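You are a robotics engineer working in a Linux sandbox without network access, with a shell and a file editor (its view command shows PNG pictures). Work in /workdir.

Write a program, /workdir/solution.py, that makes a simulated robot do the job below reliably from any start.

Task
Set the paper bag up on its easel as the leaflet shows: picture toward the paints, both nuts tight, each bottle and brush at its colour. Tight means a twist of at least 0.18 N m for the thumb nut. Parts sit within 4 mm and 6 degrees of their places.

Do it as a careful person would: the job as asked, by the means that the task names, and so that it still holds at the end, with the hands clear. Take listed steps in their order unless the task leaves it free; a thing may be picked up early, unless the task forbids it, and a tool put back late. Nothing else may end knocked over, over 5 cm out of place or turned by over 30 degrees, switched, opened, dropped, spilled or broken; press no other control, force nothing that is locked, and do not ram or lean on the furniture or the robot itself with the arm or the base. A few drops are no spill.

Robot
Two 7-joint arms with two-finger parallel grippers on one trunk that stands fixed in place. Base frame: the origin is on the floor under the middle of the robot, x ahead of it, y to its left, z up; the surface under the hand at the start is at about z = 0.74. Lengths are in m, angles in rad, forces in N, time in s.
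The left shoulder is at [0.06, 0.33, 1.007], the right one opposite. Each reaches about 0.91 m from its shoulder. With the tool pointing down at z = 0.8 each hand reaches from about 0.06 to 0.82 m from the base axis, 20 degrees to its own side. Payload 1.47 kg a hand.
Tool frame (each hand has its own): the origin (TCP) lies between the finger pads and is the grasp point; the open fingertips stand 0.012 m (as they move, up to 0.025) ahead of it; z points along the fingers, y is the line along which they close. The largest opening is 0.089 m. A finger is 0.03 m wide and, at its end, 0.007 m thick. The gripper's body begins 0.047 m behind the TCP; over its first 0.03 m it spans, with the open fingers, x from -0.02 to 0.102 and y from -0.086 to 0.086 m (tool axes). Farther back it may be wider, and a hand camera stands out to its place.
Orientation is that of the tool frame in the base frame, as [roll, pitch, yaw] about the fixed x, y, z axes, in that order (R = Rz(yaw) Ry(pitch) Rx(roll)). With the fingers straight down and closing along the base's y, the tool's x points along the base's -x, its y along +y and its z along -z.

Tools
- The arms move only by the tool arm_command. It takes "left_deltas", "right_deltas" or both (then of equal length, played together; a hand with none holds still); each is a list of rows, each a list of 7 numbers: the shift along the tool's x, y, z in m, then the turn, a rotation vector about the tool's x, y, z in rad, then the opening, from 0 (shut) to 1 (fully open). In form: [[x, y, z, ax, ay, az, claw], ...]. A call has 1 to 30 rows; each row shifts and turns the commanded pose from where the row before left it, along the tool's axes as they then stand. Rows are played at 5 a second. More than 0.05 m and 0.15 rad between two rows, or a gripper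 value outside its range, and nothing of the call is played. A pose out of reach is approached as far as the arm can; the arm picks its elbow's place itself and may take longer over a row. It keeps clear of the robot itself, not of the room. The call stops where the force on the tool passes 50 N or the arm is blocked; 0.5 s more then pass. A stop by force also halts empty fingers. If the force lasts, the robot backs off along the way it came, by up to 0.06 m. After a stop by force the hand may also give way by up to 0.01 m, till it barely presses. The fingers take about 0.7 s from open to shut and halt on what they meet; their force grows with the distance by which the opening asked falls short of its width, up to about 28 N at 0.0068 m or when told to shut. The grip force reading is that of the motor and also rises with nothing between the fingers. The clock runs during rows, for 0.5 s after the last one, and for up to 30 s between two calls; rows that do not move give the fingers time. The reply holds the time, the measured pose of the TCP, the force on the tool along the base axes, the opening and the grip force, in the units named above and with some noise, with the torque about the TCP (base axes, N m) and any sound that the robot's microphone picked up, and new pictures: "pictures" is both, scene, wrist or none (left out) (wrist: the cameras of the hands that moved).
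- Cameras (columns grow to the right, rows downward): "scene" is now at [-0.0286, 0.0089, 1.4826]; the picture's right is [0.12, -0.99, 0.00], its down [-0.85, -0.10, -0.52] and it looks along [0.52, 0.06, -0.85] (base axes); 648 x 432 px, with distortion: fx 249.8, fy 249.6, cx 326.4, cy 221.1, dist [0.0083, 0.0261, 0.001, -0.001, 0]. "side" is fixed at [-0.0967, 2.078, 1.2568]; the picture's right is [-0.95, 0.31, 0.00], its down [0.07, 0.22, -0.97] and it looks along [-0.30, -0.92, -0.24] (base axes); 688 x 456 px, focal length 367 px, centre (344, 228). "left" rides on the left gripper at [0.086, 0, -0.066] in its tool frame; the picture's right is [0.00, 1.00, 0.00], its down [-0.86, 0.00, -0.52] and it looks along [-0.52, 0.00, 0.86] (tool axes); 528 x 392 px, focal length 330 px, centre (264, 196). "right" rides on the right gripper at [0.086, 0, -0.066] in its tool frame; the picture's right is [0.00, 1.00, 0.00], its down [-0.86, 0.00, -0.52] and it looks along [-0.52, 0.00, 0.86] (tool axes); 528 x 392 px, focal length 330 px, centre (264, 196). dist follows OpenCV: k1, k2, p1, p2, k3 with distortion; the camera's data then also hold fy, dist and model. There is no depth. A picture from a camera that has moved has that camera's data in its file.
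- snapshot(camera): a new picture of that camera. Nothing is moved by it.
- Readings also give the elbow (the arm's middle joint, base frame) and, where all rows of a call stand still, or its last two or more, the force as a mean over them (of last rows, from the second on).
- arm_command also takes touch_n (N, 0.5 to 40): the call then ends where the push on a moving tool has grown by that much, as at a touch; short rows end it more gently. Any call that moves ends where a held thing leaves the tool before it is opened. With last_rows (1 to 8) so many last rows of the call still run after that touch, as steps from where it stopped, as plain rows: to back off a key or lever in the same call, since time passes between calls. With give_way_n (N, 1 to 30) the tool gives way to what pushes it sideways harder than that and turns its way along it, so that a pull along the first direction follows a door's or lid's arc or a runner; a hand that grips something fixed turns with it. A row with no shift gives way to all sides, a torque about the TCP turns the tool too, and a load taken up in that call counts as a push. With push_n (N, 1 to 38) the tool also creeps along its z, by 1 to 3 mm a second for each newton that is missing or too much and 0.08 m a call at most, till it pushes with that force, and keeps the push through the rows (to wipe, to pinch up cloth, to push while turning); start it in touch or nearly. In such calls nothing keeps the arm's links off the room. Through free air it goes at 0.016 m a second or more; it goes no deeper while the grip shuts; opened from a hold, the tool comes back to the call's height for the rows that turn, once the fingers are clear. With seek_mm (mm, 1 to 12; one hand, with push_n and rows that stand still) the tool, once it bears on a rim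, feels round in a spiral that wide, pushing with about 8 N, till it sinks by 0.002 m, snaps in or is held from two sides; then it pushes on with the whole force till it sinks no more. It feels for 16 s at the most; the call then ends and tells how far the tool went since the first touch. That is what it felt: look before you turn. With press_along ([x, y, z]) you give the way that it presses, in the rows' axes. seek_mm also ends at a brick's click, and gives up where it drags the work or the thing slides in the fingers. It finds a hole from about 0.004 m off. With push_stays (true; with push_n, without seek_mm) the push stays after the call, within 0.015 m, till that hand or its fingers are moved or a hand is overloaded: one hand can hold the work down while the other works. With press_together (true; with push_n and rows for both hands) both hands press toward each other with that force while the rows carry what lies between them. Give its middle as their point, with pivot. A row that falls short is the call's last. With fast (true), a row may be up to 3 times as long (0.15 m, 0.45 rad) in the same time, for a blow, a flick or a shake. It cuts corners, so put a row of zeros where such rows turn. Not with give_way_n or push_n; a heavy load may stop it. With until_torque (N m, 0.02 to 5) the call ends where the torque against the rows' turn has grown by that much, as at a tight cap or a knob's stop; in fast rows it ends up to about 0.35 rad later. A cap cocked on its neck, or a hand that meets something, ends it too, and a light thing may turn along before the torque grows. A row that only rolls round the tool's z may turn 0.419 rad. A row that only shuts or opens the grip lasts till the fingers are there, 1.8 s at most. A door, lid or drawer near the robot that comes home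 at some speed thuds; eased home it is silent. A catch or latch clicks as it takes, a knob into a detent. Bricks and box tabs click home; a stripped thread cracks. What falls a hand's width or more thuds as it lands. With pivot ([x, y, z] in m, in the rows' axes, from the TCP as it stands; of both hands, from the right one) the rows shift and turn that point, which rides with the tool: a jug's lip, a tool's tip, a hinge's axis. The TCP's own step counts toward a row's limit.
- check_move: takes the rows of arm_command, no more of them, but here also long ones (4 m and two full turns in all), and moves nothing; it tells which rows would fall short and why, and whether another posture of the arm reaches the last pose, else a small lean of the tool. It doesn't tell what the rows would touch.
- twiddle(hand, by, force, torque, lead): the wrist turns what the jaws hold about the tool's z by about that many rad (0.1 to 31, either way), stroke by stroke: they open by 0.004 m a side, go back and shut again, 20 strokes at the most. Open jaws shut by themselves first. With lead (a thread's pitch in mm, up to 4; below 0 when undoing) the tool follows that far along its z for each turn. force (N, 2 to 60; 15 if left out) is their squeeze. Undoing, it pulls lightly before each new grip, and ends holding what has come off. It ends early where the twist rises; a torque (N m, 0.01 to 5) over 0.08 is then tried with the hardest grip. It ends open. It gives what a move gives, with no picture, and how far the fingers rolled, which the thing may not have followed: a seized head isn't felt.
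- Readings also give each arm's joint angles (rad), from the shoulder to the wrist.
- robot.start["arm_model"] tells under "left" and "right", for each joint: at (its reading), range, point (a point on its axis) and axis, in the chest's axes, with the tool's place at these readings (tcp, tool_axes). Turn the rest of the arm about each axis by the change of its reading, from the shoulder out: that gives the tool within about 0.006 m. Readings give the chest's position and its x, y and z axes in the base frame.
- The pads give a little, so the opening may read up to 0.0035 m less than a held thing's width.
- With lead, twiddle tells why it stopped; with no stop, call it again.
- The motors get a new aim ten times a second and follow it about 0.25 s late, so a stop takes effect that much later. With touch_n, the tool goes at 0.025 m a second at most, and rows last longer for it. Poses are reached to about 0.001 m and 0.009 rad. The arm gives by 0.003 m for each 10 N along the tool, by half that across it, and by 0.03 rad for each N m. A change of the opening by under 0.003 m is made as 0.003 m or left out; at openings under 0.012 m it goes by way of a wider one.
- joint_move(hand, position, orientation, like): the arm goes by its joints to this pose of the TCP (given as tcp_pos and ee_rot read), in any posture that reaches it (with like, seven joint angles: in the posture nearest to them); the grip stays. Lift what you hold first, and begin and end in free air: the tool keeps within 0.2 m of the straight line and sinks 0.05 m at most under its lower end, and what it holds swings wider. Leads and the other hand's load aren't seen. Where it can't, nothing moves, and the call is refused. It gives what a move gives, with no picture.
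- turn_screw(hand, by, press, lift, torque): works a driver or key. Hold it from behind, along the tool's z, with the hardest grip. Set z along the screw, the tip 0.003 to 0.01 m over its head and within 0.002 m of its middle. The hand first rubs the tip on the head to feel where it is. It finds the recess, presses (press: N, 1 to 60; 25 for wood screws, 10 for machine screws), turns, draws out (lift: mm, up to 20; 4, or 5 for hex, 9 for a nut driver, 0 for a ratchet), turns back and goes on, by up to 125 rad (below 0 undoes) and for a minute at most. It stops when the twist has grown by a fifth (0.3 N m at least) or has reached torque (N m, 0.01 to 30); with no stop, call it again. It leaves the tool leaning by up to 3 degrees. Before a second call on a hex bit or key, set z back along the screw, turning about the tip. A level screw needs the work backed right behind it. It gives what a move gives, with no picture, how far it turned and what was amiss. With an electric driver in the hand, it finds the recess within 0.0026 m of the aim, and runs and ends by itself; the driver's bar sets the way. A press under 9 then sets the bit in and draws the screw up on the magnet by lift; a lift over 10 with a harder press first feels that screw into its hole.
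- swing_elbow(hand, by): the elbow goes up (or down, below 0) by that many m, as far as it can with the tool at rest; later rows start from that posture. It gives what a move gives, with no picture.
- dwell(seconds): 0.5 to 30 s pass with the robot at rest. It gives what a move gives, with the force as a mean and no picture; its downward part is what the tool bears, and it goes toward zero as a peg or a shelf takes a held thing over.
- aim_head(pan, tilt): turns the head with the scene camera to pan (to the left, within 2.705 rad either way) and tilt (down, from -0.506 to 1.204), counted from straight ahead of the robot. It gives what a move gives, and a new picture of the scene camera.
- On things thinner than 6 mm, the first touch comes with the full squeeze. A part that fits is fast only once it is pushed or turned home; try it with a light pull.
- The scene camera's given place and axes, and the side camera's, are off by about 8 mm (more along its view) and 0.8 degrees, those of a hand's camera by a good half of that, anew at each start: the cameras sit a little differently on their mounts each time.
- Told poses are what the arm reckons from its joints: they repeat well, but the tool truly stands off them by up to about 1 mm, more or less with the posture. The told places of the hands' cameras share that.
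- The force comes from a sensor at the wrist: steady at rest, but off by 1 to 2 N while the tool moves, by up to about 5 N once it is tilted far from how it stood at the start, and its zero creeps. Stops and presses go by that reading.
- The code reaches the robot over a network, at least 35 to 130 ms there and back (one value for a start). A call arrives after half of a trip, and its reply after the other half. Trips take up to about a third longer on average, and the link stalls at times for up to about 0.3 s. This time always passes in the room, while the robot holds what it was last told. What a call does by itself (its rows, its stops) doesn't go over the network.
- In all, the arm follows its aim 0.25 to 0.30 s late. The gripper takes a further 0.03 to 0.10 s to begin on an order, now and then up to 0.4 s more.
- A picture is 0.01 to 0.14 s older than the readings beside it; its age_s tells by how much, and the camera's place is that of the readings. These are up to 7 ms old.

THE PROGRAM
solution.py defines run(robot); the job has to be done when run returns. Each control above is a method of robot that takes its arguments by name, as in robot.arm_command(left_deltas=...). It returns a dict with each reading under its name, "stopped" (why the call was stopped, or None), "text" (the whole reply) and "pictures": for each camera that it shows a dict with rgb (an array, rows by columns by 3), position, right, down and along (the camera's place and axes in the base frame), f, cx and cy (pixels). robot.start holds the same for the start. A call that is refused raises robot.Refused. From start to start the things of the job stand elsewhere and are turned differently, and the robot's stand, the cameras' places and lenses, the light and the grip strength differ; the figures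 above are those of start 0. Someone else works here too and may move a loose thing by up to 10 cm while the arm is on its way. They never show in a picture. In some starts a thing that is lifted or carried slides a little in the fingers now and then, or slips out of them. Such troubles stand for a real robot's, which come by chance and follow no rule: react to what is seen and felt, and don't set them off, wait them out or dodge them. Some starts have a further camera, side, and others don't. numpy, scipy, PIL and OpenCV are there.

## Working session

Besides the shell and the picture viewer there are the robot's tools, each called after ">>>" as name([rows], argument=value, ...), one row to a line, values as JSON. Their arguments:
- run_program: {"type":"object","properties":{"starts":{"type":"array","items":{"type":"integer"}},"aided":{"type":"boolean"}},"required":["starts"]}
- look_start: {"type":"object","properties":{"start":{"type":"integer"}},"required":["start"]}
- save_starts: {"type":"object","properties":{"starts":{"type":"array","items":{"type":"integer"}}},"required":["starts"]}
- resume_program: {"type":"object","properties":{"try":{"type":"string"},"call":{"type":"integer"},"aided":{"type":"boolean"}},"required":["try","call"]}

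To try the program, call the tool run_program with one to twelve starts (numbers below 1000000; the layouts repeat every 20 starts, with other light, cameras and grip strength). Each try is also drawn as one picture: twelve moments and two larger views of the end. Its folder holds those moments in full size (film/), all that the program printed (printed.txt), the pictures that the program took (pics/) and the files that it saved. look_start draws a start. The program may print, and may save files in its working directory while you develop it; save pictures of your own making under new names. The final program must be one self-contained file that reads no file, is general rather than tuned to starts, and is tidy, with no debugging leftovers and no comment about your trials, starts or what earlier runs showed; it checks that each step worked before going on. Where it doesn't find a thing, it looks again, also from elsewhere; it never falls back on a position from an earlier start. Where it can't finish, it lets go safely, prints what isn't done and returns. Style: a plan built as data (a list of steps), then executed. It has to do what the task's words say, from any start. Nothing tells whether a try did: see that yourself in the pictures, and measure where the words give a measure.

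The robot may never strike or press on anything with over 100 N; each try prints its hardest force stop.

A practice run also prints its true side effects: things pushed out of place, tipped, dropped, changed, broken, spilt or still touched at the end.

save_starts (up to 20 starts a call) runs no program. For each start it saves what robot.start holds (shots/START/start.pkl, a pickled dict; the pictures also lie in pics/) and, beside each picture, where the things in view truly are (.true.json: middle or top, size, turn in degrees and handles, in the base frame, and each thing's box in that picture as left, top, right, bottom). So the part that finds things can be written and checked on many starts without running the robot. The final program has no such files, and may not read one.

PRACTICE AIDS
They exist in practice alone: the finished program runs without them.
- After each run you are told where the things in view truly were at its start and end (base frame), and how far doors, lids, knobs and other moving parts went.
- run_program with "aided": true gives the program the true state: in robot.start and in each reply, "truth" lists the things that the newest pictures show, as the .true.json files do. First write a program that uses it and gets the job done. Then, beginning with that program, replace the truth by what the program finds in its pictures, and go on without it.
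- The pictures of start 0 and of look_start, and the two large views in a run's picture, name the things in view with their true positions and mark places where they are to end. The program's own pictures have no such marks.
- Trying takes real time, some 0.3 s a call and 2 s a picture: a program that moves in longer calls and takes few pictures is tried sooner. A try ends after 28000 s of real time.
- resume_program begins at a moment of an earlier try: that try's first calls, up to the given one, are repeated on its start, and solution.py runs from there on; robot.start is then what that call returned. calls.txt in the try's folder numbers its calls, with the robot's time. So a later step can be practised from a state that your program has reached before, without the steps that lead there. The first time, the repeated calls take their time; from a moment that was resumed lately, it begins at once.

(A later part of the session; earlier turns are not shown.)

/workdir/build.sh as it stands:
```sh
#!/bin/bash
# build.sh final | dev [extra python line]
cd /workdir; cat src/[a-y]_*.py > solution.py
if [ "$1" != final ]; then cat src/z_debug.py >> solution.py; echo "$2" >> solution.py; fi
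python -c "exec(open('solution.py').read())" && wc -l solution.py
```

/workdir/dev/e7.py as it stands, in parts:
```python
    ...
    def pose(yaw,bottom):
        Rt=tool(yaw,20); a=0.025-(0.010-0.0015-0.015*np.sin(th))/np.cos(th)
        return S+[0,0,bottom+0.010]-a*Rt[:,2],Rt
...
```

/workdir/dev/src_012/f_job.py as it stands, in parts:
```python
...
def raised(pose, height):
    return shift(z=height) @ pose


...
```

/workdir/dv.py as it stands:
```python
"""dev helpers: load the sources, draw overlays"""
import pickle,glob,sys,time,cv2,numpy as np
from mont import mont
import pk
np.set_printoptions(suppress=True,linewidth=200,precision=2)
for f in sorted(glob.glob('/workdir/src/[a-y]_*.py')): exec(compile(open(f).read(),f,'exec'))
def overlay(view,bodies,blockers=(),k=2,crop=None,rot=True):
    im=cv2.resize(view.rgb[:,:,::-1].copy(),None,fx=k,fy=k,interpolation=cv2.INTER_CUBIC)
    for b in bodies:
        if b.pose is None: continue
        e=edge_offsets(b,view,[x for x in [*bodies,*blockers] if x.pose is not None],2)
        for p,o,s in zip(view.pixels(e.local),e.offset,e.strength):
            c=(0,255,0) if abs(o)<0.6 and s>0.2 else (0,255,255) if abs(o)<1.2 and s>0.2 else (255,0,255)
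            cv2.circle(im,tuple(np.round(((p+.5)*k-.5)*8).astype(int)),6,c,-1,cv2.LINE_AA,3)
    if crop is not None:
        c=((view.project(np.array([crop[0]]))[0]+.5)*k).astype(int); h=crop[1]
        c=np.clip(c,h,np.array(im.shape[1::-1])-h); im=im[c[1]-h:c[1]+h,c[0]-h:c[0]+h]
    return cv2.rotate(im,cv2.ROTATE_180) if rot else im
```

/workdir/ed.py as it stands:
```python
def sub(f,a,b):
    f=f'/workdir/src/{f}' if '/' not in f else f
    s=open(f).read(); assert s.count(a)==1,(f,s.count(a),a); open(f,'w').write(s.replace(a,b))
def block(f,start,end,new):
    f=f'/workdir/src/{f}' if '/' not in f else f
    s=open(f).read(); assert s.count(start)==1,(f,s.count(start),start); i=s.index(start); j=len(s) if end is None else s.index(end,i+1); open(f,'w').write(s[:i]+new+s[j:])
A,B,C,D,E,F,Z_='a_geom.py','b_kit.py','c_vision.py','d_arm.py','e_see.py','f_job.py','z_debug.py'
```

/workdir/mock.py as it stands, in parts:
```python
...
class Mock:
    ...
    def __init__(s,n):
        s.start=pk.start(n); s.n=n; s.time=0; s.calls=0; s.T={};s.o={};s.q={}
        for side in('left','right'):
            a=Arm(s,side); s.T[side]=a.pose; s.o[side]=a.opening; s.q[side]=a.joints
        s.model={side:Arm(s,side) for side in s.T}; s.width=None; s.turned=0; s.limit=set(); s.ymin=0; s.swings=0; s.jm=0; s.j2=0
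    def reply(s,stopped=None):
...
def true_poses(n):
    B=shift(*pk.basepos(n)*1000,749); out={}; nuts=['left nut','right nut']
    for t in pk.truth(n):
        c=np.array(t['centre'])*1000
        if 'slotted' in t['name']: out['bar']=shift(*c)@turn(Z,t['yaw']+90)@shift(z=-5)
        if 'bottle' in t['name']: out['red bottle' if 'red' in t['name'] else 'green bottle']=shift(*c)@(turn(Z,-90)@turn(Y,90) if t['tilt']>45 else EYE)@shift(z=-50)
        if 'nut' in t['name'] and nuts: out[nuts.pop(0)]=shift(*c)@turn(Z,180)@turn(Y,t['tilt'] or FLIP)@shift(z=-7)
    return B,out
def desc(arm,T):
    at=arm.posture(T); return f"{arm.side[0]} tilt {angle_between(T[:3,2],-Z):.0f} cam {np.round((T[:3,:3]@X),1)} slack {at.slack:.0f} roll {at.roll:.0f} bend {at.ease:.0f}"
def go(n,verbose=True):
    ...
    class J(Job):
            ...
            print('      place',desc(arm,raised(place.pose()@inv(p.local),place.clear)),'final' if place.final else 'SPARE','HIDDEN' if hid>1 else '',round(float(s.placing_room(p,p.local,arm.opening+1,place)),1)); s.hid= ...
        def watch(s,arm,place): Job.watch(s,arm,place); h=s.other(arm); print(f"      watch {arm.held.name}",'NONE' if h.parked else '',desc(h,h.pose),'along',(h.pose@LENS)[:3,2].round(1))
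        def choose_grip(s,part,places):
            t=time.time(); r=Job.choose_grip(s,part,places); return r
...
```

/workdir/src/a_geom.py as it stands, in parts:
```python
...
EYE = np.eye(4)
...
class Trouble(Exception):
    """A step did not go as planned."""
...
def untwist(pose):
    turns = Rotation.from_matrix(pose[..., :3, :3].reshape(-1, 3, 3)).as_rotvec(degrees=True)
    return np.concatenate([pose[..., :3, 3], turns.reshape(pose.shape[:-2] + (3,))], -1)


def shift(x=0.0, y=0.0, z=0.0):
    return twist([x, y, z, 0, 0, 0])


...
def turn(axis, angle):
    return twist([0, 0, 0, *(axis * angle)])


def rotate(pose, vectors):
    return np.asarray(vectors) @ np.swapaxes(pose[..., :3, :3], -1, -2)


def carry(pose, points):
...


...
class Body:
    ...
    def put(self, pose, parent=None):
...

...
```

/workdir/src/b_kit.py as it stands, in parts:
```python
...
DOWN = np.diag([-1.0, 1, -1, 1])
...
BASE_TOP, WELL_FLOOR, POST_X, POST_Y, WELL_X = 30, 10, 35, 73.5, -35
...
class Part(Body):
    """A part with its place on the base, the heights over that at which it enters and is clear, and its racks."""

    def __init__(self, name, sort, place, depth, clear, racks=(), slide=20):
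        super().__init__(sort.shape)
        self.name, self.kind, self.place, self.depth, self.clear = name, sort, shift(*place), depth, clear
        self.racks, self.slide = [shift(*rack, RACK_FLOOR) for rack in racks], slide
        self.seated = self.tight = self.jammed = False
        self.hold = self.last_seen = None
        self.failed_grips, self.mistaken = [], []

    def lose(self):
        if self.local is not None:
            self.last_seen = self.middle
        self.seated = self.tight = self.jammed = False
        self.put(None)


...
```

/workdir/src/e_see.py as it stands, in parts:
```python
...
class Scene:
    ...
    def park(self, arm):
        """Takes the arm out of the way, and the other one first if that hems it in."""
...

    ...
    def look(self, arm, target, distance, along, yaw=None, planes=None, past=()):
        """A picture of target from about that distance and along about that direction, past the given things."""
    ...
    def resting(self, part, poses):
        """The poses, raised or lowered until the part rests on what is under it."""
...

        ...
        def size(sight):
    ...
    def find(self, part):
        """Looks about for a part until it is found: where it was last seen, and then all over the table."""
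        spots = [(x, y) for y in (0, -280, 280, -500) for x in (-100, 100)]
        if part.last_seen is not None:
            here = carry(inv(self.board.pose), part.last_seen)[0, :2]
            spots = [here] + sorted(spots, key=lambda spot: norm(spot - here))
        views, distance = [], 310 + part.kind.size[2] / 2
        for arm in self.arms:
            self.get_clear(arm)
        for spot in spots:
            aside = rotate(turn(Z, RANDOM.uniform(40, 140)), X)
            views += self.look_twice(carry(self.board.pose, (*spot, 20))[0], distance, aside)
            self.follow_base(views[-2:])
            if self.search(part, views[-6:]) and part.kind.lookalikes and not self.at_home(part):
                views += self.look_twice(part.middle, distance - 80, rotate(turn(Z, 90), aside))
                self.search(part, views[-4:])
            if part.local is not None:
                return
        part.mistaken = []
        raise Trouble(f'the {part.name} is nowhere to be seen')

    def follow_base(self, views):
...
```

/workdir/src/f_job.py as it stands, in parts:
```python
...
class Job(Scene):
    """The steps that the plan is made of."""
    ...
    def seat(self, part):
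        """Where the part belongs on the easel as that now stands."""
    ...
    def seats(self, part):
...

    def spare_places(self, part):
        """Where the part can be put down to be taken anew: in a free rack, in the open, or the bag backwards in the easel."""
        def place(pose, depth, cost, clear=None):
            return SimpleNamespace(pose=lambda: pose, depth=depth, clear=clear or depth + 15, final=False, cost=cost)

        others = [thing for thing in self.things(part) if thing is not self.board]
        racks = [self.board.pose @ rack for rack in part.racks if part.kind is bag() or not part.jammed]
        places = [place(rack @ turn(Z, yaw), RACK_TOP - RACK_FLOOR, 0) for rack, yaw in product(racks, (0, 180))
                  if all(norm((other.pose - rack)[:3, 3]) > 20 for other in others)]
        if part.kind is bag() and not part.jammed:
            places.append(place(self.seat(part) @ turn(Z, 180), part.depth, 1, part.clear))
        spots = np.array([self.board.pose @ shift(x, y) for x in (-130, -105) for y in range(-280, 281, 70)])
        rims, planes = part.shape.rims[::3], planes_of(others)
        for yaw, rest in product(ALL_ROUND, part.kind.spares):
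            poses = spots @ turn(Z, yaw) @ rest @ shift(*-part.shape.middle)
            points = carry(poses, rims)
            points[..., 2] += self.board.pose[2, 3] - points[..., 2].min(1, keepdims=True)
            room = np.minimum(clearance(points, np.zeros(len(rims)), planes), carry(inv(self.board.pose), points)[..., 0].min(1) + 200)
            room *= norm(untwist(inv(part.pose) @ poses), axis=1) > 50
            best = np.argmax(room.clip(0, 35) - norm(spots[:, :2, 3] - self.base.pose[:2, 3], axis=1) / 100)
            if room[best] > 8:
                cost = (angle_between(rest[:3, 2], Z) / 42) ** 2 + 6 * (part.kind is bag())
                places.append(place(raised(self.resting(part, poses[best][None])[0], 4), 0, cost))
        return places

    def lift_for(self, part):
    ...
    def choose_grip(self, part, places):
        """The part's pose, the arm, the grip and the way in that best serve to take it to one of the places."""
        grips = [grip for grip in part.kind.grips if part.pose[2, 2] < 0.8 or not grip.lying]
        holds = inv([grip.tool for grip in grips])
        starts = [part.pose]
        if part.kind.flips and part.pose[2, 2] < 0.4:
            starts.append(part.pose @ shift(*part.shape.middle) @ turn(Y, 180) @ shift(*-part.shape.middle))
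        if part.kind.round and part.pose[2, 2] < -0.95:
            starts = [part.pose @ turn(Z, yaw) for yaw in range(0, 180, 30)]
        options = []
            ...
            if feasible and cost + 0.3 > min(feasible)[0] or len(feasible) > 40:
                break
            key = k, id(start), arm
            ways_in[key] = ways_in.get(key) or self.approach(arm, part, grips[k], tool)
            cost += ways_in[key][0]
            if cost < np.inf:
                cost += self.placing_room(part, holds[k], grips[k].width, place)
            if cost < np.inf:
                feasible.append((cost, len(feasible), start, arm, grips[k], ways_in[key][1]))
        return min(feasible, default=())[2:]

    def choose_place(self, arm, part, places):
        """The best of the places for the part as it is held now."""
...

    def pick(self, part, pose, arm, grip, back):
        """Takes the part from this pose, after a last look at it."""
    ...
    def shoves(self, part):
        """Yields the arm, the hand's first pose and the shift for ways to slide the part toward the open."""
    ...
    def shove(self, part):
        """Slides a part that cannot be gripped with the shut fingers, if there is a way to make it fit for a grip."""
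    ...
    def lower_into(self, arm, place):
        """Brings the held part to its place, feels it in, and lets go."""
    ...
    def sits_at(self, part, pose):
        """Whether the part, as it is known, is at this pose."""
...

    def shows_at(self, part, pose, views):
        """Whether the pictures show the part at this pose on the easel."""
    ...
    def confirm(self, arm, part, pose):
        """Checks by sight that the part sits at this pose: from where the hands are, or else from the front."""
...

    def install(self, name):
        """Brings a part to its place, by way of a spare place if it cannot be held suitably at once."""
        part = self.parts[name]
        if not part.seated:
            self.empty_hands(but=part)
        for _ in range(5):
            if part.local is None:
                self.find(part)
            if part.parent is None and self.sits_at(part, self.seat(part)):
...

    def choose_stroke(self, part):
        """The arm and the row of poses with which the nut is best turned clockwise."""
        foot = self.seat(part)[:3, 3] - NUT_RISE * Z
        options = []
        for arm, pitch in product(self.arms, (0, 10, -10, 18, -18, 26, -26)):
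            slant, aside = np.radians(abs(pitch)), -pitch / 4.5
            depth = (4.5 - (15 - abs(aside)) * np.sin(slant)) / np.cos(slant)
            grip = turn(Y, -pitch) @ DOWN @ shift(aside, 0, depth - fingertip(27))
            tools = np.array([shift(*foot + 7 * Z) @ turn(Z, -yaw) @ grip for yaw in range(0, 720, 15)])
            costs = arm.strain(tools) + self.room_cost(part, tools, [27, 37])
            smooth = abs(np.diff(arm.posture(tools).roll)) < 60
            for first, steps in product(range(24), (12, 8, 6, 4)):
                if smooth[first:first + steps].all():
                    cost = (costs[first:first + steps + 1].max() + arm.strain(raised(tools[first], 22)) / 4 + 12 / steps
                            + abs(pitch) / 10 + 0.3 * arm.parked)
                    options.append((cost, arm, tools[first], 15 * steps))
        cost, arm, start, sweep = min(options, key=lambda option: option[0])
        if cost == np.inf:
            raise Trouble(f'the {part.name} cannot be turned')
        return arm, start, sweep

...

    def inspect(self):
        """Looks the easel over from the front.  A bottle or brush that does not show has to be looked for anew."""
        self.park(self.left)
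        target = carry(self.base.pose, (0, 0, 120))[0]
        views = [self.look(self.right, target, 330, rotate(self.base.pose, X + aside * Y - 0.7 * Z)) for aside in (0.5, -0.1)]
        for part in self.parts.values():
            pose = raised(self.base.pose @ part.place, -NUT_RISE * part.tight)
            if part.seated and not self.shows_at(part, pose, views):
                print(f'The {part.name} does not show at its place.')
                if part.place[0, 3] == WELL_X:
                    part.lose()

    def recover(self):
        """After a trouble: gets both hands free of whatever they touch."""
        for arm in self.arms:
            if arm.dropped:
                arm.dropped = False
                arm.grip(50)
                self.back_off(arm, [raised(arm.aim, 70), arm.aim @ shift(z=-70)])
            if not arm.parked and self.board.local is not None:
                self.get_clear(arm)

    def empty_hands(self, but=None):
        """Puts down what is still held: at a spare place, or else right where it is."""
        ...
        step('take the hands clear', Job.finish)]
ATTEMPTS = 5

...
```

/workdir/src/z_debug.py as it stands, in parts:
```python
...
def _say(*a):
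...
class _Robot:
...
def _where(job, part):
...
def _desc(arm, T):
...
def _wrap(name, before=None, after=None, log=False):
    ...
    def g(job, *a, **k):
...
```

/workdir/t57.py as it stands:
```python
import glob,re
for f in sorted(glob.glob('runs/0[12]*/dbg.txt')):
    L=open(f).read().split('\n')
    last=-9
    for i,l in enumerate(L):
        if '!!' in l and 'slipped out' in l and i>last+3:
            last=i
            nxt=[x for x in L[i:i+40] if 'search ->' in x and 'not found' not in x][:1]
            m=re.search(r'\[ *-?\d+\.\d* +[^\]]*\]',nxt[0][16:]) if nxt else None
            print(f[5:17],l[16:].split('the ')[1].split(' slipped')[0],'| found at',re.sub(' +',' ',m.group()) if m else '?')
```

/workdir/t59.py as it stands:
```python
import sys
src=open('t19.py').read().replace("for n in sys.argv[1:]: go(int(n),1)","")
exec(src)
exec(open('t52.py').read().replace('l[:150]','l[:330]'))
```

```bash
cd /workdir && timeout 560 python -W ignore t59.py 2 bag "[8,13]" "[1]" 2>&1 | cut -c1-230 | uniq | head -24; timeout 100 python -W ignore t57.py | cut -c1-170 | tail -22
```

```text
  bag: pick r tilt 10 cam [-1.   0.  -0.2] slack 111 roll -118 bend 42 at [ -9.   0. 188.] w 59 back [  0.   0. -55.] 2s
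      place r tilt 80 cam [ 0.2 -0.   1. ] slack 26 roll 111 bend 47 SPARE HIDDEN 0.1
  bag: pick l tilt 0 cam [-0.  1. -0.] slack 53 roll 99 bend 72 at [  0.   0. 151.] w 5 back [ -0.   0. -76.] 3s
      place l tilt 0 cam [0. 1. 0.] slack 43 roll 99 bend 77 SPARE  0.1
  bag: pick l tilt 0 cam [0. 1. 0.] slack 53 roll 99 bend 72 at [  0.   0. 151.] w 5 back [  0.   0. -76.] 4s
Trying to i: the bag is not in its place
  bag: pick l tilt 0 cam [0. 1. 0.] slack 53 roll 99 bend 72 at [  0.   0. 151.] w 5 back [  0.   0. -76.] 5s
  bag: pick l tilt 0 cam [0. 1. 0.] slack 53 roll 99 bend 72 at [  0.   0. 151.] w 5 back [  0.   0. -76.] 6s
  bag: pick l tilt 0 cam [0. 1. 0.] slack 53 roll 99 bend 72 at [  0.   0. 151.] w 5 back [  0.   0. -76.] 7s
  bag: pick l tilt 0 cam [0. 1. 0.] slack 53 roll 99 bend 72 at [  0.   0. 151.] w 5 back [  0.   0. -76.] 8s
  bag: pick l tilt 0 cam [0. 1. 0.] slack 53 roll 99 bend 72 at [  0.   0. 151.] w 5 back [  0.   0. -76.] 9s
  bag: pick l tilt 0 cam [0. 1. 0.] slack 53 roll 99 bend 72 at [  0.   0. 151.] w 5 back [  0.   0. -76.] 10s
  bag: pick l tilt 0 cam [0. 1. 0.] slack 53 roll 99 bend 72 at [  0.   0. 151.] w 5 back [  0.   0. -76.] 11s
Not done: i.
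start 8 robot time 945 calls 471 cpu 11 swings 2 jm 7 j2 56 limits set() elbow y rel -446

8 [ 0.63 -0.05] - 
  bag: pick r tilt 30 cam [ 0.9 -0.   0.5] slack 104 roll 91 bend 39 at [ -8.   0. 186.] w 59 back [  0.   0. -55.] 0s
      place r tilt 60 cam [-0.5  0.  -0.9] slack 128 roll -111 bend 36 SPARE HIDDEN 0.4
  bag: pick l tilt 40 cam [-0.   0.8 -0.6] slack 78 roll 87 bend 60 at [  0.   9. 154.] w 5 back [ -0.   0. -74.] 1s
      place l tilt 40 cam [ 0.   0.8 -0.6] slack 53 roll 71 bend 79 SPARE HIDDEN 0.1
  bag: pick l tilt 40 cam [0.  0.8 0.6] slack 32 roll 115 bend 72 at [ -0.  -9. 154.] w 5 back [ 47.  -0. -56.] 1s
      place l tilt 40 cam [-0.  -0.8  0.6] slack 10 roll -72 bend 74 final HIDDEN 0.7
The easel is set up.
016_start124 bag | found at [ -0.8 67.3 33. 53.8 -77.9 53.4]
016_start124 bar | found at [-142.2 359.1 0.1 -0. 0. 5.3]
016_start125 black brush | found at [-232.1 -369.9 11. 77.8 74.9 -66.3]
016_start125 left nut | found at [-123.7 -174. 13.7 -6.3 88.4 6.5]
016_start125 right nut | found at [ -97. -153.9 0.9 -0. 0.1 -0. ]
016_start126 left nut | found at [-219.7 -275.4 -8.9 0. 0. -0.1]
016_start126 green bottle | found at [ -79.6 -193.6 0.1 0. 0. -0. ]
016_start129 left upright | found at [-173. 64.7 6.2 -72.7 67.6 65. ]
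016_start129 red bottle | found at [ -48.9 -316.8 -0.1 0. -0. -0.3]
016_start129 green bottle | found at [ -6.2 -251. -0.1 0. 0. -0.3]
016_start131 right upright | found at [173.9 62.4 6. 59. -83.5 84.5]
016_start131 blue brush | found at [ 65. -141. 5.7 33.6 85.4 -33.6]
017_start148 black brush | found at [ -48. -204.6 5.7 -94.8 46.7 96.6]
017_start157 bag | found at [ 23.6 279.1 32.2 -1. -95.3 -0.8]
017_start157 bag | found at [ 24.4 279.1 34.1 -1.2 -96. -1.3]
017_start158 bar | found at [-81.7 252.7 0.1 0. 0. 3.1]
017_start158 bar | found at [-116.4 -38.6 0.1 0. 0. 0.1]
017_start159 bar | found at [-99.2 302.6 0. -0. 0. -12.2]
019_start201 bar | found at [-147.4 301.5 0. 0. 0. -169.1]
020_start167 left upright | found at [35. 73.4 9.9 -0.1 -0. 0.3]
020_start187 left upright | found at [-35.7 324.3 3.9 -0.2 -0.1 0.8]
021_start116 right nut | found at [-164.8 -5.8 0.1 -0. 0. 0.1]
```

```bash
cd /workdir && cat > t61.py <<'EOF'
import mock
from mock import *
n=8; robot=Mock(n); B,poses=true_poses(n); j=Job(robot); j.base.put(B); j.board.put(B); j.keep_out=j.keep_out[1:]
for nm in('right upright','left upright'): p=j.parts[nm]; p.put(B@p.place,j.base)
p=j.parts['bag']; p.put(B@p.place@turn(Z,180))
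j.left.pose=shift(330,470,1120)@DOWN; j.right.pose=shift(330,-470,1120)@DOWN
c=j.choose_grip(p,j.seats(p)); print(bool(c))
if c: print(desc(c[1],c[0]@c[2].tool), '|', desc(c[1],j.seat(p)@c[2].tool))
EOF
python -W ignore t61.py; timeout 560 python -W ignore t59.py 2 bag "[8]" "[1]" > /dev/null; sed -n '/def let_go/,/p.put(p.last/p' mock.py | head -3 >/dev/null; sed 's/dict.fromkeys(o.split(.\\n.))/o.split("\\n")[:14]/' t52.py > t52b.py; python -W ignore t52b.py 2 bag "[8]" "[1]"
```

```text
False
  bag: pick r tilt 10 cam [-1.   0.  -0.2] slack 111 roll -118 bend 42 at [ -9.   0. 188.] w 59 back [  0.   0. -55.] 2s
      place r tilt 80 cam [ 0.2 -0.   1. ] slack 26 roll 111 bend 47 SPARE HIDDEN 0.1
  bag: pick l tilt 0 cam [-0.  1. -0.] slack 53 roll 99 bend 72 at [  0.   0. 151.] w 5 back [ -0.   0. -76.] 3s
      place l tilt 0 cam [0. 1. 0.] slack 43 roll 99 bend 77 SPARE  0.1
  bag: pick l tilt 0 cam [-0.  1. -0.] slack 53 roll 99 bend 72 at [  0.   0. 151.] w 5 back [ -0.   0. -76.] 3s
      place l tilt 0 cam [0. 1. 0.] slack 43 roll 99 bend 77 SPARE  0.1
  bag: pick l tilt 0 cam [-0.  1. -0.] slack 53 roll 99 bend 72 at [  0.   0. 151.] w 5 back [ -0.   0. -76.] 3s
      place l tilt 0 cam [0. 1. 0.] slack 43 roll 99 bend 77 SPARE  0.1
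  bag: pick l tilt 0 cam [0. 1. 0.] slack 53 roll 99 bend 72 at [  0.   0. 151.] w 5 back [  0.   0. -76.] 4s
      place l tilt 0 cam [0. 1. 0.] slack 43 roll 99 bend 77 SPARE  0.1
8 [ 0.63 -0.05] - 
```

```bash
cd /workdir && cat > e1.py <<'EOF'
from ed import *
sub(F,"""                places.append(place(raised(self.resting(part, poses[best][None])[0], 4), 0, cost))
        return places
""","""                places.append(place(raised(self.resting(part, poses[best][None])[0], 4), 0, cost))
        return [each for each in places if norm(untwist(inv(part.pose) @ each.pose())) > 15]
""")
sub(F,'''"""The part's pose, the arm, the grip and the way in that best serve to take it to one of the places."""''',
 '''"""The best of the places to take the part to, and for that its pose, the arm, the grip and the way in."""''')
sub(F,"feasible.append((cost, len(feasible), start, arm,","feasible.append((cost, len(feasible), place, start, arm,")
block(F,"    def install(self, name):","    def choose_stroke",'''    def take(self, part):
        """Picks the part up for its own place, or else for a spare one.  Returns the spare places it is meant for."""
        first, second = (self.seats(part), self.spare_places(part))[::1 if len(part.failed_grips) < 3 else -1]
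        choice = self.choose_grip(part, first) or self.choose_grip(part, second)
        if not choice:
            if part.pose[2, 2] < 0.8 or part.kind.size[2] < 20:
                self.shove(part)
            part.lose()
            raise Trouble(f'the {part.name} cannot be gripped where it is')
        place, *how = choice
        self.pick(part, *how)
        return [] if place.final else [place]

    def install(self, name):
        """Brings a part to its place, by way of a spare place if it cannot be held suitably at once."""
        part = self.parts[name]
        if not part.seated:
            self.empty_hands(but=part)
        for _ in range(5):
            if part.local is None:
                self.find(part)
            if part.parent is None and self.sits_at(part, self.seat(part)):
                part.put(part.pose, self.base)
                part.seated = True
            if part.seated:
                return
            meant = [] if isinstance(part.parent, Arm) else self.take(part)
            arm = part.parent
            place = (not part.jammed and self.choose_place(arm, part, self.seats(part))
                     or self.choose_place(arm, part, meant) or self.choose_place(arm, part, self.spare_places(part)))
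            if not place:
                raise Trouble(f'the {name} cannot be set down as it is held')
            self.lower_into(arm, place)
            part.seated = place.final and self.confirm(arm, part, self.seat(part))
            if not part.seated:
                part.lose()
        if not part.seated:
            raise Trouble(f'the {name} is not in its place')

''')
block(F,"    def inspect(self):","    def recover",'''    def inspect(self):
        """Looks over the bottles and brushes, which nothing holds fast.  One that does not show is looked for anew."""
        self.park(self.left)
        target = carry(self.base.pose, (0, 0, 100))[0]
        views = [self.look(self.right, target, 330, rotate(self.base.pose, X + aside * Y - 0.7 * Z)) for aside in (0.5, -0.1)]
        for part in self.parts.values():
            if part.seated and part.place[0, 3] == WELL_X and not self.shows_at(part, self.seat(part), views):
                print(f'The {part.name} does not show at its place.')
                part.lose()

''')
sub(F,"ATTEMPTS = 5","ATTEMPTS = 7")
sub(E,"""        for spot in spots:
            aside""","""        for spot in spots if part.vain_searches < 3 else []:
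            aside""")
sub(E,"""        part.mistaken = []
        raise""","""        part.mistaken = []
        part.vain_searches += 1
        raise""")
sub(B,"self.failed_grips, self.mistaken = [], []","self.failed_grips, self.mistaken, self.vain_searches = [], [], 0")
EOF
PYTHONPATH=. python e1.py; sed -i 's/target = carry(self.base.pose, (0, 0, 100))/target = carry(self.base.pose, (0, 0, 120))/' src/f_job.py; (timeout 570 python -W ignore t59.py 0 bag "[8,15]" 2>&1 | cut -c1-330 | uniq | grep -v '^$' | tail -14 > v/n.txt & timeout 570 python -W ignore t59.py 0 bag "[7,1]" 2>&1 | cut -c1-330 | uniq | head -14 > v/b.txt; wait; cat v/n.txt v/b.txt)
```

```text
    ~~~~~~~~~~^^^^^^^^^^^^^^^^^^^^^^^^^^^^^^^^^^^^^^^^^^^^^^
  File "<string>", line 11, in travel
  File "/workdir/src/d_arm.py", line 250, in travel
    return self.follow(pieces, planes)
           ~~~~~~~~~~~^^^^^^^^^^^^^^^^
  File "/workdir/src/d_arm.py", line 254, in follow
    self.play(pieces[0])
    ~~~~~~~~~^^^^^^^^^^^
  File "/workdir/src/d_arm.py", line 162, in play
    reply = self.robot.arm_command(**{f'{self.side}_deltas': self.rows(some)}, **until)
  File "/workdir/mock.py", line 25, in arm_command
    s.move(side,s.T[side]@twist([*r[:3]*1000,*np.degrees(r[3:6])])); s.o[side]=r[6]*89 if r[6]>0 else s.width-1
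                                                                                                      ~~~~~~~^~
TypeError: unsupported operand type(s) for -: 'NoneType' and 'int'
7 [ 0.68 -0.05] - - - - - - - - 1 - 1 
1 [ 0.58 -0.1 ] - 2 - 3 1 2 2 2 1 2 1 
```

```bash
cd /workdir && cat > e1.py <<'EOF'
from ed import *
M='/workdir/mock.py'
sub(M,"s.width=None;","s.width=1;")
sub(M,"        def watch(s,arm,place):","""        def shoves(s,part):
            for a,t,p in Job.shoves(s,part): s.push=p; yield a,t,p
            s.push=EYE
        def shove(s,part):
            robot.width=1; Job.shove(s,part); part.last=s.resting(part,(s.push@part.pose)[None])[0]; print('  shove',s.push[:2,3].round())
        def watch(s,arm,place):""")
EOF
PYTHONPATH=. python e1.py;  (timeout 570 python -W ignore t59.py 0 bag "[8,15]" 2>&1 | cut -c1-330 | uniq | grep -v '^$' | tail -14 > v/n.txt & timeout 570 python -W ignore t59.py 1 bag "[7]" "[1,3,5]" 2>&1 | cut -c1-330 | uniq | head -34 > v/b.txt; wait; cat v/n.txt v/b.txt)
```

```text
8 [ 0.63 -0.05] - 3 4 4 - 3 4 4 1 3 1 
15 [ 0.63 -0.1 ] 3 3 6 6 1 3 3 3 1 3 1 
  bag: pick r tilt 50 cam [-0.6  0.  -0.8] slack 133 roll -59 bend 41 at [ -6.   0. 183.] w 59 back [ -0.   0. -55.] 8s
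      place r tilt 40 cam [ 0.8 -0.   0.6] slack 57 roll 35 bend 54 SPARE HIDDEN 0.4
  bag: pick l tilt 80 cam [-0.  -0.2  1. ] slack 47 roll -115 bend 74 at [  0.  12. 206.] w 5 back [  0.  -0. -84.] 10s
      place l tilt 80 cam [-0.  -0.2  1. ] slack 11 roll -109 bend 60 SPARE HIDDEN 0.1
  bag: pick l tilt 80 cam [ 0.  -0.2  1. ] slack 12 roll -112 bend 61 at [  0.  12. 206.] w 5 back [ 83.   0. -15.] 11s
      place l tilt 80 cam [-0.  -0.2  1. ] slack 15 roll -90 bend 77 SPARE HIDDEN 0.9
  bag: pick l tilt 80 cam [ 0.  -0.2  1. ] slack 47 roll -115 bend 74 at [  0.  12. 206.] w 5 back [  0.  -0. -84.] 12s
  bag: pick l tilt 80 cam [ 0.  -0.2  1. ] slack 12 roll -112 bend 61 at [  0.  12. 206.] w 5 back [ 83.  -0. -15.] 12s
Trying to i: the bag is not in its place
  bag: pick l tilt 80 cam [ 0.  -0.2  1. ] slack 47 roll -115 bend 74 at [  0.  12. 206.] w 5 back [ -0.   0. -84.] 13s
  bag: pick l tilt 80 cam [ 0.  -0.2  1. ] slack 12 roll -112 bend 61 at [  0.  12. 206.] w 5 back [ 83.  -0. -15.] 14s
  bag: pick l tilt 80 cam [ 0.  -0.2  1. ] slack 47 roll -115 bend 74 at [  0.  12. 206.] w 5 back [ -0.   0. -84.] 14s
  bag: pick l tilt 80 cam [ 0.  -0.2  1. ] slack 12 roll -112 bend 61 at [  0.  12. 206.] w 5 back [ 83.  -0. -15.] 15s
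  bag: pick l tilt 80 cam [-0.  -0.2  1. ] slack 47 roll -115 bend 74 at [  0.  12. 206.] w 5 back [ -0.   0. -84.] 16s
  bag: pick l tilt 80 cam [-0.  -0.2  1. ] slack 12 roll -112 bend 61 at [  0.  12. 206.] w 5 back [ 83.  -0. -15.] 17s
  bag: pick l tilt 80 cam [-0.  -0.2  1. ] slack 47 roll -115 bend 74 at [  0.  12. 206.] w 5 back [ -0.   0. -84.] 18s
  bag: pick l tilt 80 cam [-0.  -0.2  1. ] slack 12 roll -112 bend 61 at [  0.  12. 206.] w 5 back [ 83.  -0. -15.] 18s
  bag: pick l tilt 80 cam [-0.  -0.2  1. ] slack 47 roll -115 bend 74 at [  0.  12. 206.] w 5 back [ -0.   0. -84.] 19s
  bag: pick l tilt 80 cam [-0.  -0.2  1. ] slack 12 roll -112 bend 61 at [  0.  12. 206.] w 5 back [ 83.  -0. -15.] 20s
  bag: pick l tilt 80 cam [-0.  -0.2  1. ] slack 47 roll -115 bend 74 at [  0.  12. 206.] w 5 back [ -0.   0. -84.] 20s
  bag: pick l tilt 80 cam [-0.  -0.2  1. ] slack 12 roll -112 bend 61 at [  0.  12. 206.] w 5 back [ 83.  -0. -15.] 21s
  bag: pick l tilt 80 cam [-0.  -0.2  1. ] slack 47 roll -115 bend 74 at [  0.  12. 206.] w 5 back [  0.   0. -84.] 22s
  bag: pick l tilt 80 cam [-0.  -0.2  1. ] slack 12 roll -112 bend 61 at [  0.  12. 206.] w 5 back [ 83.  -0. -15.] 22s
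  bag: pick l tilt 80 cam [-0.  -0.2  1. ] slack 47 roll -115 bend 74 at [  0.  12. 206.] w 5 back [ -0.   0. -84.] 23s
  bag: pick l tilt 80 cam [-0.  -0.2  1. ] slack 12 roll -112 bend 61 at [  0.  12. 206.] w 5 back [ 83.  -0. -15.] 24s
  bag: pick l tilt 80 cam [-0.  -0.2  1. ] slack 47 roll -115 bend 74 at [  0.  12. 206.] w 5 back [ -0.   0. -84.] 25s
  bag: pick l tilt 80 cam [-0.  -0.2  1. ] slack 12 roll -112 bend 61 at [  0.  12. 206.] w 5 back [ 83.  -0. -15.] 25s
  bag: pick l tilt 80 cam [-0.  -0.2  1. ] slack 47 roll -115 bend 74 at [  0.  12. 206.] w 5 back [  0.   0. -84.] 26s
  bag: pick l tilt 80 cam [-0.  -0.2  1. ] slack 12 roll -112 bend 61 at [  0.  12. 206.] w 5 back [ 83.  -0. -15.] 26s
  bag: pick l tilt 80 cam [-0.  -0.2  1. ] slack 47 roll -115 bend 74 at [  0.  12. 206.] w 5 back [  0.   0. -84.] 27s
  bag: pick l tilt 80 cam [-0.  -0.2  1. ] slack 12 roll -112 bend 61 at [  0.  12. 206.] w 5 back [ 83.  -0. -15.] 28s
  bag: pick l tilt 80 cam [-0.  -0.2  1. ] slack 47 roll -115 bend 74 at [  0.  12. 206.] w 5 back [  0.   0. -84.] 28s
  bag: pick l tilt 80 cam [-0.  -0.2  1. ] slack 12 roll -112 bend 61 at [  0.  12. 206.] w 5 back [ 83.  -0. -15.] 29s
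  bag: pick l tilt 80 cam [-0.  -0.2  1. ] slack 47 roll -115 bend 74 at [  0.  12. 206.] w 5 back [  0.   0. -84.] 29s
```

```bash
cd /workdir && cat > e1.py <<'EOF'
from ed import *
sub(F,"""        def place(pose, depth, cost, clear=None):
""","""        def place(pose, depth, cost, clear=None):
            cost += 12 * sum(norm(untwist(inv(old) @ pose)) < 25 for old in part.awkward)
""")
sub(F,"""        place, *how = choice
        self.pick(part, *how)
        return [] if place.final else [place]
""","""        place, pose, *how = choice
        self.pick(part, pose, *how)
        if place.final:
            return []
        part.awkward.append(pose)
        return [place]
""")
sub(B,"self.failed_grips, self.mistaken, self.vain_searches = [], [], 0","self.failed_grips, self.mistaken, self.awkward, self.vain_searches = [], [], [], 0")
sub(B,'''    """A part with its place on the base, the heights over that at which it enters and is clear, and its racks."""
''','''    """A part with its place on the base, the heights over that at which it enters and is clear, and its racks.

    slide: the room left for it to slide in the fingers; mistaken: the spots at which it was wrongly thought to be;
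    awkward: the poses from which it could not be taken straight to its place.
    """
''')
EOF
PYTHONPATH=. python e1.py;  (timeout 570 python -W ignore t59.py 0 bag "[7]" "[0,2,3,5,6,7]" 2>&1 | cut -c1-330 | uniq | grep -v '^$' | tail -4 > v/n.txt & timeout 570 python -W ignore t59.py 2 bag "[7]" "[1]" 2>&1 | cut -c1-330 | uniq | head -20 > v/b.txt; wait; cat v/n.txt v/b.txt)
```

```text
7 [ 0.68 -0.05] - - - - - - 
  bag: pick r tilt 50 cam [-0.6  0.  -0.8] slack 133 roll -59 bend 41 at [ -6.   0. 183.] w 59 back [ -0.   0. -55.] 5s
      place r tilt 40 cam [ 0.8 -0.   0.6] slack 57 roll 35 bend 54 SPARE HIDDEN 0.4
  bag: pick l tilt 80 cam [-0.  -0.2  1. ] slack 47 roll -115 bend 74 at [  0.  12. 206.] w 5 back [  0.  -0. -84.] 8s
      place l tilt 80 cam [-0.  -0.2  1. ] slack 11 roll -109 bend 60 SPARE HIDDEN 0.1
  bag: pick l tilt 80 cam [ 0.  -0.2  1. ] slack 12 roll -112 bend 61 at [  0.  12. 206.] w 5 back [ 83.   0. -15.] 9s
      place l tilt 80 cam [-0.  -0.2  1. ] slack 15 roll -90 bend 77 SPARE HIDDEN 0.9
  bag: pick l tilt 80 cam [ 0.  -0.2  1. ] slack 47 roll -115 bend 74 at [  0.  12. 206.] w 5 back [  0.  -0. -84.] 10s
Trying to i: the bag cannot be gripped where it is
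Not done: i.
start 7 robot time 230 calls 89 cpu 10 swings 0 jm 4 j2 53 limits set() elbow y rel -352

7 [ 0.68 -0.05] - 
```

```bash
cd /workdir && (timeout 570 python -W ignore t19.py 0 1 3 7 8 2>&1 | grep -E 'NOWAY|Trying|Not done|^start|LIMIT|STRAIGHT|Error|SPARE' | cut -c1-200 | uniq | head -24 > v/n.txt & timeout 570 python -W ignore t19.py 13 15 17 18 19 2>&1 | grep -E 'NOWAY|Trying|Not done|^start|LIMIT|STRAIGHT|Error|SPARE' | cut -c1-200 | uniq | head -24 > v/b.txt; wait; cat v/n.txt v/b.txt)
```

```text
   NOWAY [ 60. -33.   0. 145. -27.  39. -44.] r tilt 36 cam [-0.5  0.9  0. ] slack 331 roll -47 bend 40 [ 312.   10. 1059.] -> r tilt 0 cam [0.9 0.5 0. ] slack 223 roll -57 bend 69 [ 330. -470. 1120.]
   NOWAY [-41. -30.   0. 119.  -0.  90. 109.] l tilt 0 cam [-0.9  0.5  0. ] slack 214 roll 109 bend 70 [ 300.  540. 1120.] -> l tilt 72 cam [ 0.3 -0.2  1. ] slack 489 roll 162 bend 24 [320.  70. 879.]
start 0 robot time 865 calls 336 cpu 48 swings 0 jm 19 j2 57 limits set() elbow y rel -539
start 1 robot time 870 calls 334 cpu 23 swings 1 jm 10 j2 48 limits set() elbow y rel -264
      place l tilt 0 cam [ 0.  1. -0.] slack 274 roll 129 bend 34 SPARE  0.3
start 3 robot time 890 calls 349 cpu 26 swings 0 jm 13 j2 56 limits set() elbow y rel -539
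start 7 robot time 967 calls 430 cpu 20 swings 1 jm 15 j2 51 limits set() elbow y rel -335
start 8 robot time 918 calls 363 cpu 23 swings 3 jm 11 j2 56 limits set() elbow y rel -446
start 13 robot time 857 calls 335 cpu 41 swings 0 jm 10 j2 54 limits set() elbow y rel -470
start 15 robot time 891 calls 360 cpu 23 swings 0 jm 11 j2 52 limits set() elbow y rel -282
start 17 robot time 846 calls 334 cpu 26 swings 0 jm 11 j2 50 limits set() elbow y rel -525
start 18 robot time 868 calls 337 cpu 19 swings 1 jm 13 j2 51 limits set() elbow y rel -525
start 19 robot time 865 calls 333 cpu 24 swings 0 jm 13 j2 47 limits set() elbow y rel -455
```

```bash
cd /workdir && cat >> src/z_debug.py <<'EOF'
def force_shoves():
    take, seen = Job.take, set()
    def forced(job, part):
        if (part.pose[2, 2] < 0.8 or part.kind.size[2] < 20) and part.name not in seen:
            seen.add(part.name); job.shove(part); part.lose(); raise Trouble('forced shove')
        if 'bottle' in part.name and part.pose[2, 2] < 0.8 and not part.failed_grips:
            every = part.kind.grips
            part.kind.grips = [g for g in every if g.lying and abs(g.tool[0, 1]) > 0.2]
            try:
                if job.choose_grip(part, job.seats(part)) or job.choose_grip(part, job.spare_places(part)): _say('ROLLED'); return take(job, part)
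            finally: part.kind.grips = every
        return take(job, part)
    Job.take = forced
_wrap('shove', before=lambda j, p: _where(j, p), after=lambda j, r, p: '')
_shoves = Job.shoves
def shoves(job, part):
    for arm, tool, push in _shoves(job, part):
        _say('shove option', _desc(arm, tool), push[:2, 3].round()); yield arm, tool, push
Job.shoves = shoves
EOF
./build.sh dev "only('bottle','black brush'); drop_some(['red bottle'],['green bottle'],['black brush']); force_shoves(); TIME_CAP=1300"
```

```text
2183 solution.py
```

>>> run_program(starts=[42,44,46,51,58,59], aided=true)

```text
start 42: the program ran to its end; ended at 435 s after 255 calls; force stops 0; side effects: none; picture: runs/022_start42/film.png
truly, at the start (base frame, m): grooved upright middle [0.493, 0.221, 0.859], turned -90.0 degrees; grooved upright middle [0.493, 0.131, 0.859], turned -90.0 degrees; half painted gift bag middle [0.6, 0.176, 0.86], turned -90.0 degrees; slotted bar middle [0.403, 0.176, 0.754], turned -90.0 degrees; barn red craft bottle middle [0.528, -0.509, 0.799], turned -53.0 degrees; pine craft bottle middle [0.51, -0.353, 0.799], turned 125.0 degrees; black mop brush middle [0.598, -0.419, 0.828], turned -90.0 degrees; blue mop brush middle [0.598, -0.339, 0.828], turned -90.0 degrees; thumb nut middle [0.447, -0.351, 0.756], turned -46.0 degrees; thumb nut middle [0.421, -0.431, 0.756], turned -130.0 degrees; easel work board middle [0.508, -0.104, 0.755], turned -90.0 degrees; easel base middle [0.528, -0.104, 0.764], turned -90.0 degrees
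truly, at the end (base frame, m): grooved upright middle [0.493, 0.221, 0.859], turned -90.0 degrees; grooved upright middle [0.493, 0.131, 0.859], turned -90.0 degrees; half painted gift bag middle [0.6, 0.176, 0.86], turned -90.0 degrees; slotted bar middle [0.403, 0.176, 0.754], turned -90.0 degrees; barn red craft bottle middle [0.493, -0.003, 0.809], turned 2.0 degrees; pine craft bottle middle [0.494, -0.064, 0.809], turned 167.0 degrees; black mop brush middle [0.493, -0.159, 0.834], turned 161.0 degrees; blue mop brush middle [0.598, -0.339, 0.828], turned -90.0 degrees; thumb nut middle [0.447, -0.351, 0.756], turned -46.0 degrees; thumb nut middle [0.421, -0.431, 0.756], turned -130.0 degrees
DROP red bottle
Trying to stand the red bottle: dropped
DROP green bottle
Trying to stand the green bottle: dropped
DROP black brush
Trying to stand the black brush: dropped
Trying to stand the black brush: forced shove
The easel is set up.

start 44: the program ran to its end; ended at 435 s after 252 calls; force stops 0; side effects: none; picture: runs/022_start44/film.png
truly, at the start (base frame, m): grooved upright middle [0.493, 0.221, 0.859], turned -90.0 degrees; grooved upright middle [0.493, 0.131, 0.859], turned -90.0 degrees; half painted gift bag middle [0.6, 0.176, 0.86], turned -90.0 degrees; slotted bar middle [0.385, 0.255, 0.754], turned -84.0 degrees; barn red craft bottle middle [0.549, -0.367, 0.799], turned -108.0 degrees; pine craft bottle middle [0.55, -0.311, 0.799], turned -31.0 degrees; black mop brush middle [0.598, -0.419, 0.828], turned -90.0 degrees; blue mop brush middle [0.598, -0.339, 0.828], turned -90.0 degrees; thumb nut middle [0.435, -0.31, 0.756], turned -77.0 degrees; thumb nut middle [0.352, -0.414, 0.756], turned 99.0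 degrees; easel work board middle [0.508, -0.104, 0.755], turned -90.0 degrees; easel base middle [0.528, -0.104, 0.764], turned -90.0 degrees
truly, at the end (base frame, m): grooved upright middle [0.493, 0.221, 0.859], turned -90.0 degrees; grooved upright middle [0.493, 0.131, 0.859], turned -90.0 degrees; half painted gift bag middle [0.6, 0.176, 0.86], turned -90.0 degrees; slotted bar middle [0.385, 0.255, 0.754], turned -84.0 degrees; barn red craft bottle middle [0.493, -0.003, 0.809], turned -44.0 degrees; pine craft bottle middle [0.493, -0.064, 0.809], turned -9.0 degrees; black mop brush middle [0.493, -0.159, 0.834], turned -146.0 degrees; blue mop brush middle [0.598, -0.339, 0.828], turned -90.0 degrees; thumb nut middle [0.435, -0.31, 0.756], turned -77.0 degrees; thumb nut middle [0.352, -0.414, 0.756], turned 99.0 degrees
DROP red bottle
Trying to stand the red bottle: dropped
DROP green bottle
Trying to stand the green bottle: dropped
DROP black brush
Trying to stand the black brush: dropped
Trying to stand the black brush: forced shove
The easel is set up.

start 46: the program ran to its end; ended at 463 s after 264 calls; force stops 0; side effects: none; picture: runs/022_start46/film.png
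truly, at the start (base frame, m): grooved upright middle [0.543, 0.321, 0.859], turned -90.0 degrees; grooved upright middle [0.543, 0.231, 0.859], turned -90.0 degrees; half painted gift bag middle [0.65, 0.276, 0.86], turned -90.0 degrees; slotted bar middle [0.477, 0.372, 0.754], turned -95.0 degrees; barn red craft bottle middle [0.55, -0.348, 0.799], turned -134.0 degrees; pine craft bottle middle [0.495, -0.216, 0.799], turned -109.0 degrees; black mop brush middle [0.648, -0.319, 0.828], turned -90.0 degrees; blue mop brush middle [0.648, -0.239, 0.828], turned -90.0 degrees; thumb nut middle [0.398, -0.282, 0.756], turned 48.0 degrees; thumb nut middle [0.401, -0.367, 0.756], turned -138.0 degrees; easel base middle [0.578, -0.004, 0.764], turned -90.0 degrees; easel work board middle [0.558, -0.004, 0.755], turned -90.0 degrees
truly, at the end (base frame, m): grooved upright middle [0.543, 0.321, 0.859], turned -90.0 degrees; grooved upright middle [0.543, 0.231, 0.859], turned -90.0 degrees; half painted gift bag middle [0.65, 0.276, 0.86], turned -90.0 degrees; slotted bar middle [0.477, 0.372, 0.754], turned -95.0 degrees; barn red craft bottle middle [0.543, 0.096, 0.809], turned -156.0 degrees; pine craft bottle middle [0.543, 0.036, 0.809], turned 139.0 degrees; black mop brush middle [0.543, -0.059, 0.834], turned 145.0 degrees; blue mop brush middle [0.648, -0.239, 0.828], turned -90.0 degrees; thumb nut middle [0.398, -0.282, 0.756], turned 48.0 degrees; thumb nut middle [0.401, -0.367, 0.756], turned -138.0 degrees
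DROP red bottle
Trying to stand the red bottle: dropped
Trying to stand the red bottle: forced shove
DROP green bottle
Trying to stand the green bottle: dropped
Trying to stand the green bottle: forced shove
DROP black brush
Trying to stand the black brush: dropped
Trying to stand the black brush: forced shove
The easel is set up.

start 51: the program ran to its end; ended at 956 s after 439 calls; force stops 0; side effects: none; picture: runs/022_start51/film.png
truly, at the start (base frame, m): grooved upright middle [0.443, 0.271, 0.859], turned -90.0 degrees; grooved upright middle [0.443, 0.181, 0.859], turned -90.0 degrees; half painted gift bag middle [0.55, 0.226, 0.86], turned -90.0 degrees; slotted bar middle [0.337, 0.283, 0.754], turned 75.0 degrees; barn red craft bottle middle [0.399, -0.436, 0.799], turned -159.0 degrees; pine craft bottle middle [0.363, -0.342, 0.799], turned 161.0 degrees; black mop brush middle [0.548, -0.369, 0.828], turned -90.0 degrees; blue mop brush middle [0.548, -0.289, 0.828], turned -90.0 degrees; thumb nut middle [0.298, -0.328, 0.756], turned -157.0 degrees; thumb nut middle [0.325, -0.398, 0.756], turned 90.0 degrees; easel base middle [0.478, -0.054, 0.764], turned -90.0 degrees; easel work board middle [0.458, -0.054, 0.755], turned -90.0 degrees; bag easel leaflet middle [0.741, -0.181, 0.873], turned -89.0 degrees
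truly, at the end (base frame, m): grooved upright middle [0.443, 0.271, 0.859], turned -90.0 degrees; grooved upright middle [0.443, 0.181, 0.859], turned -90.0 degrees; half painted gift bag middle [0.55, 0.226, 0.86], turned -90.0 degrees; slotted bar middle [0.337, 0.283, 0.754], turned 75.0 degrees; barn red craft bottle middle [0.444, 0.046, 0.809], turned -97.0 degrees; pine craft bottle middle [0.442, -0.014, 0.809], turned -108.0 degrees; black mop brush middle [0.405, -0.726, 0.746], turned -99.0 degrees; blue mop brush middle [0.548, -0.289, 0.828], turned -90.0 degrees; thumb nut middle [0.298, -0.328, 0.756], turned -157.0 degrees; thumb nut middle [0.325, -0.398, 0.756], turned 90.0 degrees
DROP red bottle
Trying to stand the red bottle: dropped
DROP green bottle
Trying to stand the green bottle: dropped
Trying to stand the green bottle: forced shove
DROP black brush
Trying to stand the black brush: dropped
Trying to stand the black brush: forced shove
Trying to stand the black brush: the black brush is nowhere to be seen
Trying to stand the black brush: the black brush is nowhere to be seen
Trying to stand the black brush: the black brush is nowhere to be seen
Trying to stand the black brush: the black brush is nowhere to be seen
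Trying to stand the black brush: the black brush is nowhere to be seen
Not done: stand the black brush.

start 58: the program ran to its end; ended at 382 s after 231 calls; force stops 0; side effects: none; picture: runs/022_start58/film.png
truly, at the start (base frame, m): grooved upright middle [0.543, 0.421, 0.859], turned -90.0 degrees; grooved upright middle [0.543, 0.331, 0.859], turned -90.0 degrees; half painted gift bag middle [0.65, 0.376, 0.86], turned -90.0 degrees; slotted bar middle [0.453, 0.376, 0.754], turned -90.0 degrees; barn red craft bottle middle [0.604, -0.378, 0.756], turned 0.0 degrees; pine craft bottle middle [0.515, -0.138, 0.799], turned 25.0 degrees; black mop brush middle [0.648, -0.219, 0.828], turned -90.0 degrees; blue mop brush middle [0.648, -0.139, 0.828], turned -90.0 degrees; thumb nut middle [0.4, -0.198, 0.756], turned 72.0 degrees; thumb nut middle [0.488, -0.284, 0.756], turned 6.0 degrees; easel base middle [0.578, 0.096, 0.764], turned -90.0 degrees; easel work board middle [0.558, 0.096, 0.755], turned -90.0 degrees
truly, at the end (base frame, m): grooved upright middle [0.543, 0.421, 0.859], turned -90.0 degrees; grooved upright middle [0.543, 0.331, 0.859], turned -90.0 degrees; half painted gift bag middle [0.65, 0.376, 0.86], turned -90.0 degrees; slotted bar middle [0.453, 0.376, 0.754], turned -90.0 degrees; barn red craft bottle middle [0.543, 0.196, 0.809], turned 77.0 degrees; pine craft bottle middle [0.543, 0.136, 0.809], turned 79.0 degrees; black mop brush middle [0.543, 0.041, 0.834], turned -54.0 degrees; blue mop brush middle [0.648, -0.139, 0.828], turned -90.0 degrees; thumb nut middle [0.4, -0.198, 0.756], turned 72.0 degrees; thumb nut middle [0.488, -0.284, 0.756], turned 6.0 degrees
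Trying to stand the red bottle: forced shove
DROP red bottle
Trying to stand the red bottle: dropped
DROP green bottle
Trying to stand the green bottle: dropped
DROP black brush
Trying to stand the black brush: dropped
The easel is set up.

start 59: the program ran to its end; ended at 433 s after 255 calls; force stops 0; side effects: none; picture: runs/022_start59/film.png
truly, at the start (base frame, m): grooved upright middle [0.593, 0.321, 0.859], turned -90.0 degrees; grooved upright middle [0.593, 0.231, 0.859], turned -90.0 degrees; half painted gift bag middle [0.7, 0.276, 0.86], turned -90.0 degrees; slotted bar middle [0.529, 0.302, 0.754], turned 77.0 degrees; barn red craft bottle middle [0.535, -0.371, 0.799], turned 66.0 degrees; pine craft bottle middle [0.634, -0.201, 0.799], turned -64.0 degrees; black mop brush middle [0.698, -0.319, 0.828], turned -90.0 degrees; blue mop brush middle [0.698, -0.239, 0.828], turned -90.0 degrees; thumb nut middle [0.478, -0.167, 0.756], turned -31.0 degrees; thumb nut middle [0.454, -0.292, 0.756], turned 145.0 degrees; easel base middle [0.628, -0.004, 0.764], turned -90.0 degrees; easel work board middle [0.608, -0.004, 0.755], turned -90.0 degrees
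truly, at the end (base frame, m): grooved upright middle [0.593, 0.321, 0.859], turned -90.0 degrees; grooved upright middle [0.593, 0.231, 0.859], turned -90.0 degrees; half painted gift bag middle [0.7, 0.276, 0.86], turned -90.0 degrees; slotted bar middle [0.529, 0.302, 0.754], turned 77.0 degrees; barn red craft bottle middle [0.593, 0.097, 0.809], turned 121.0 degrees; pine craft bottle middle [0.593, 0.037, 0.809], turned -10.0 degrees; black mop brush middle [0.593, -0.059, 0.834], turned 110.0 degrees; blue mop brush middle [0.698, -0.239, 0.828], turned -90.0 degrees; thumb nut middle [0.478, -0.167, 0.756], turned -31.0 degrees; thumb nut middle [0.454, -0.292, 0.756], turned 145.0 degrees
DROP red bottle
Trying to stand the red bottle: dropped
DROP green bottle
Trying to stand the green bottle: dropped
DROP black brush
Trying to stand the black brush: dropped
Trying to stand the black brush: forced shove
The easel is set up.
```

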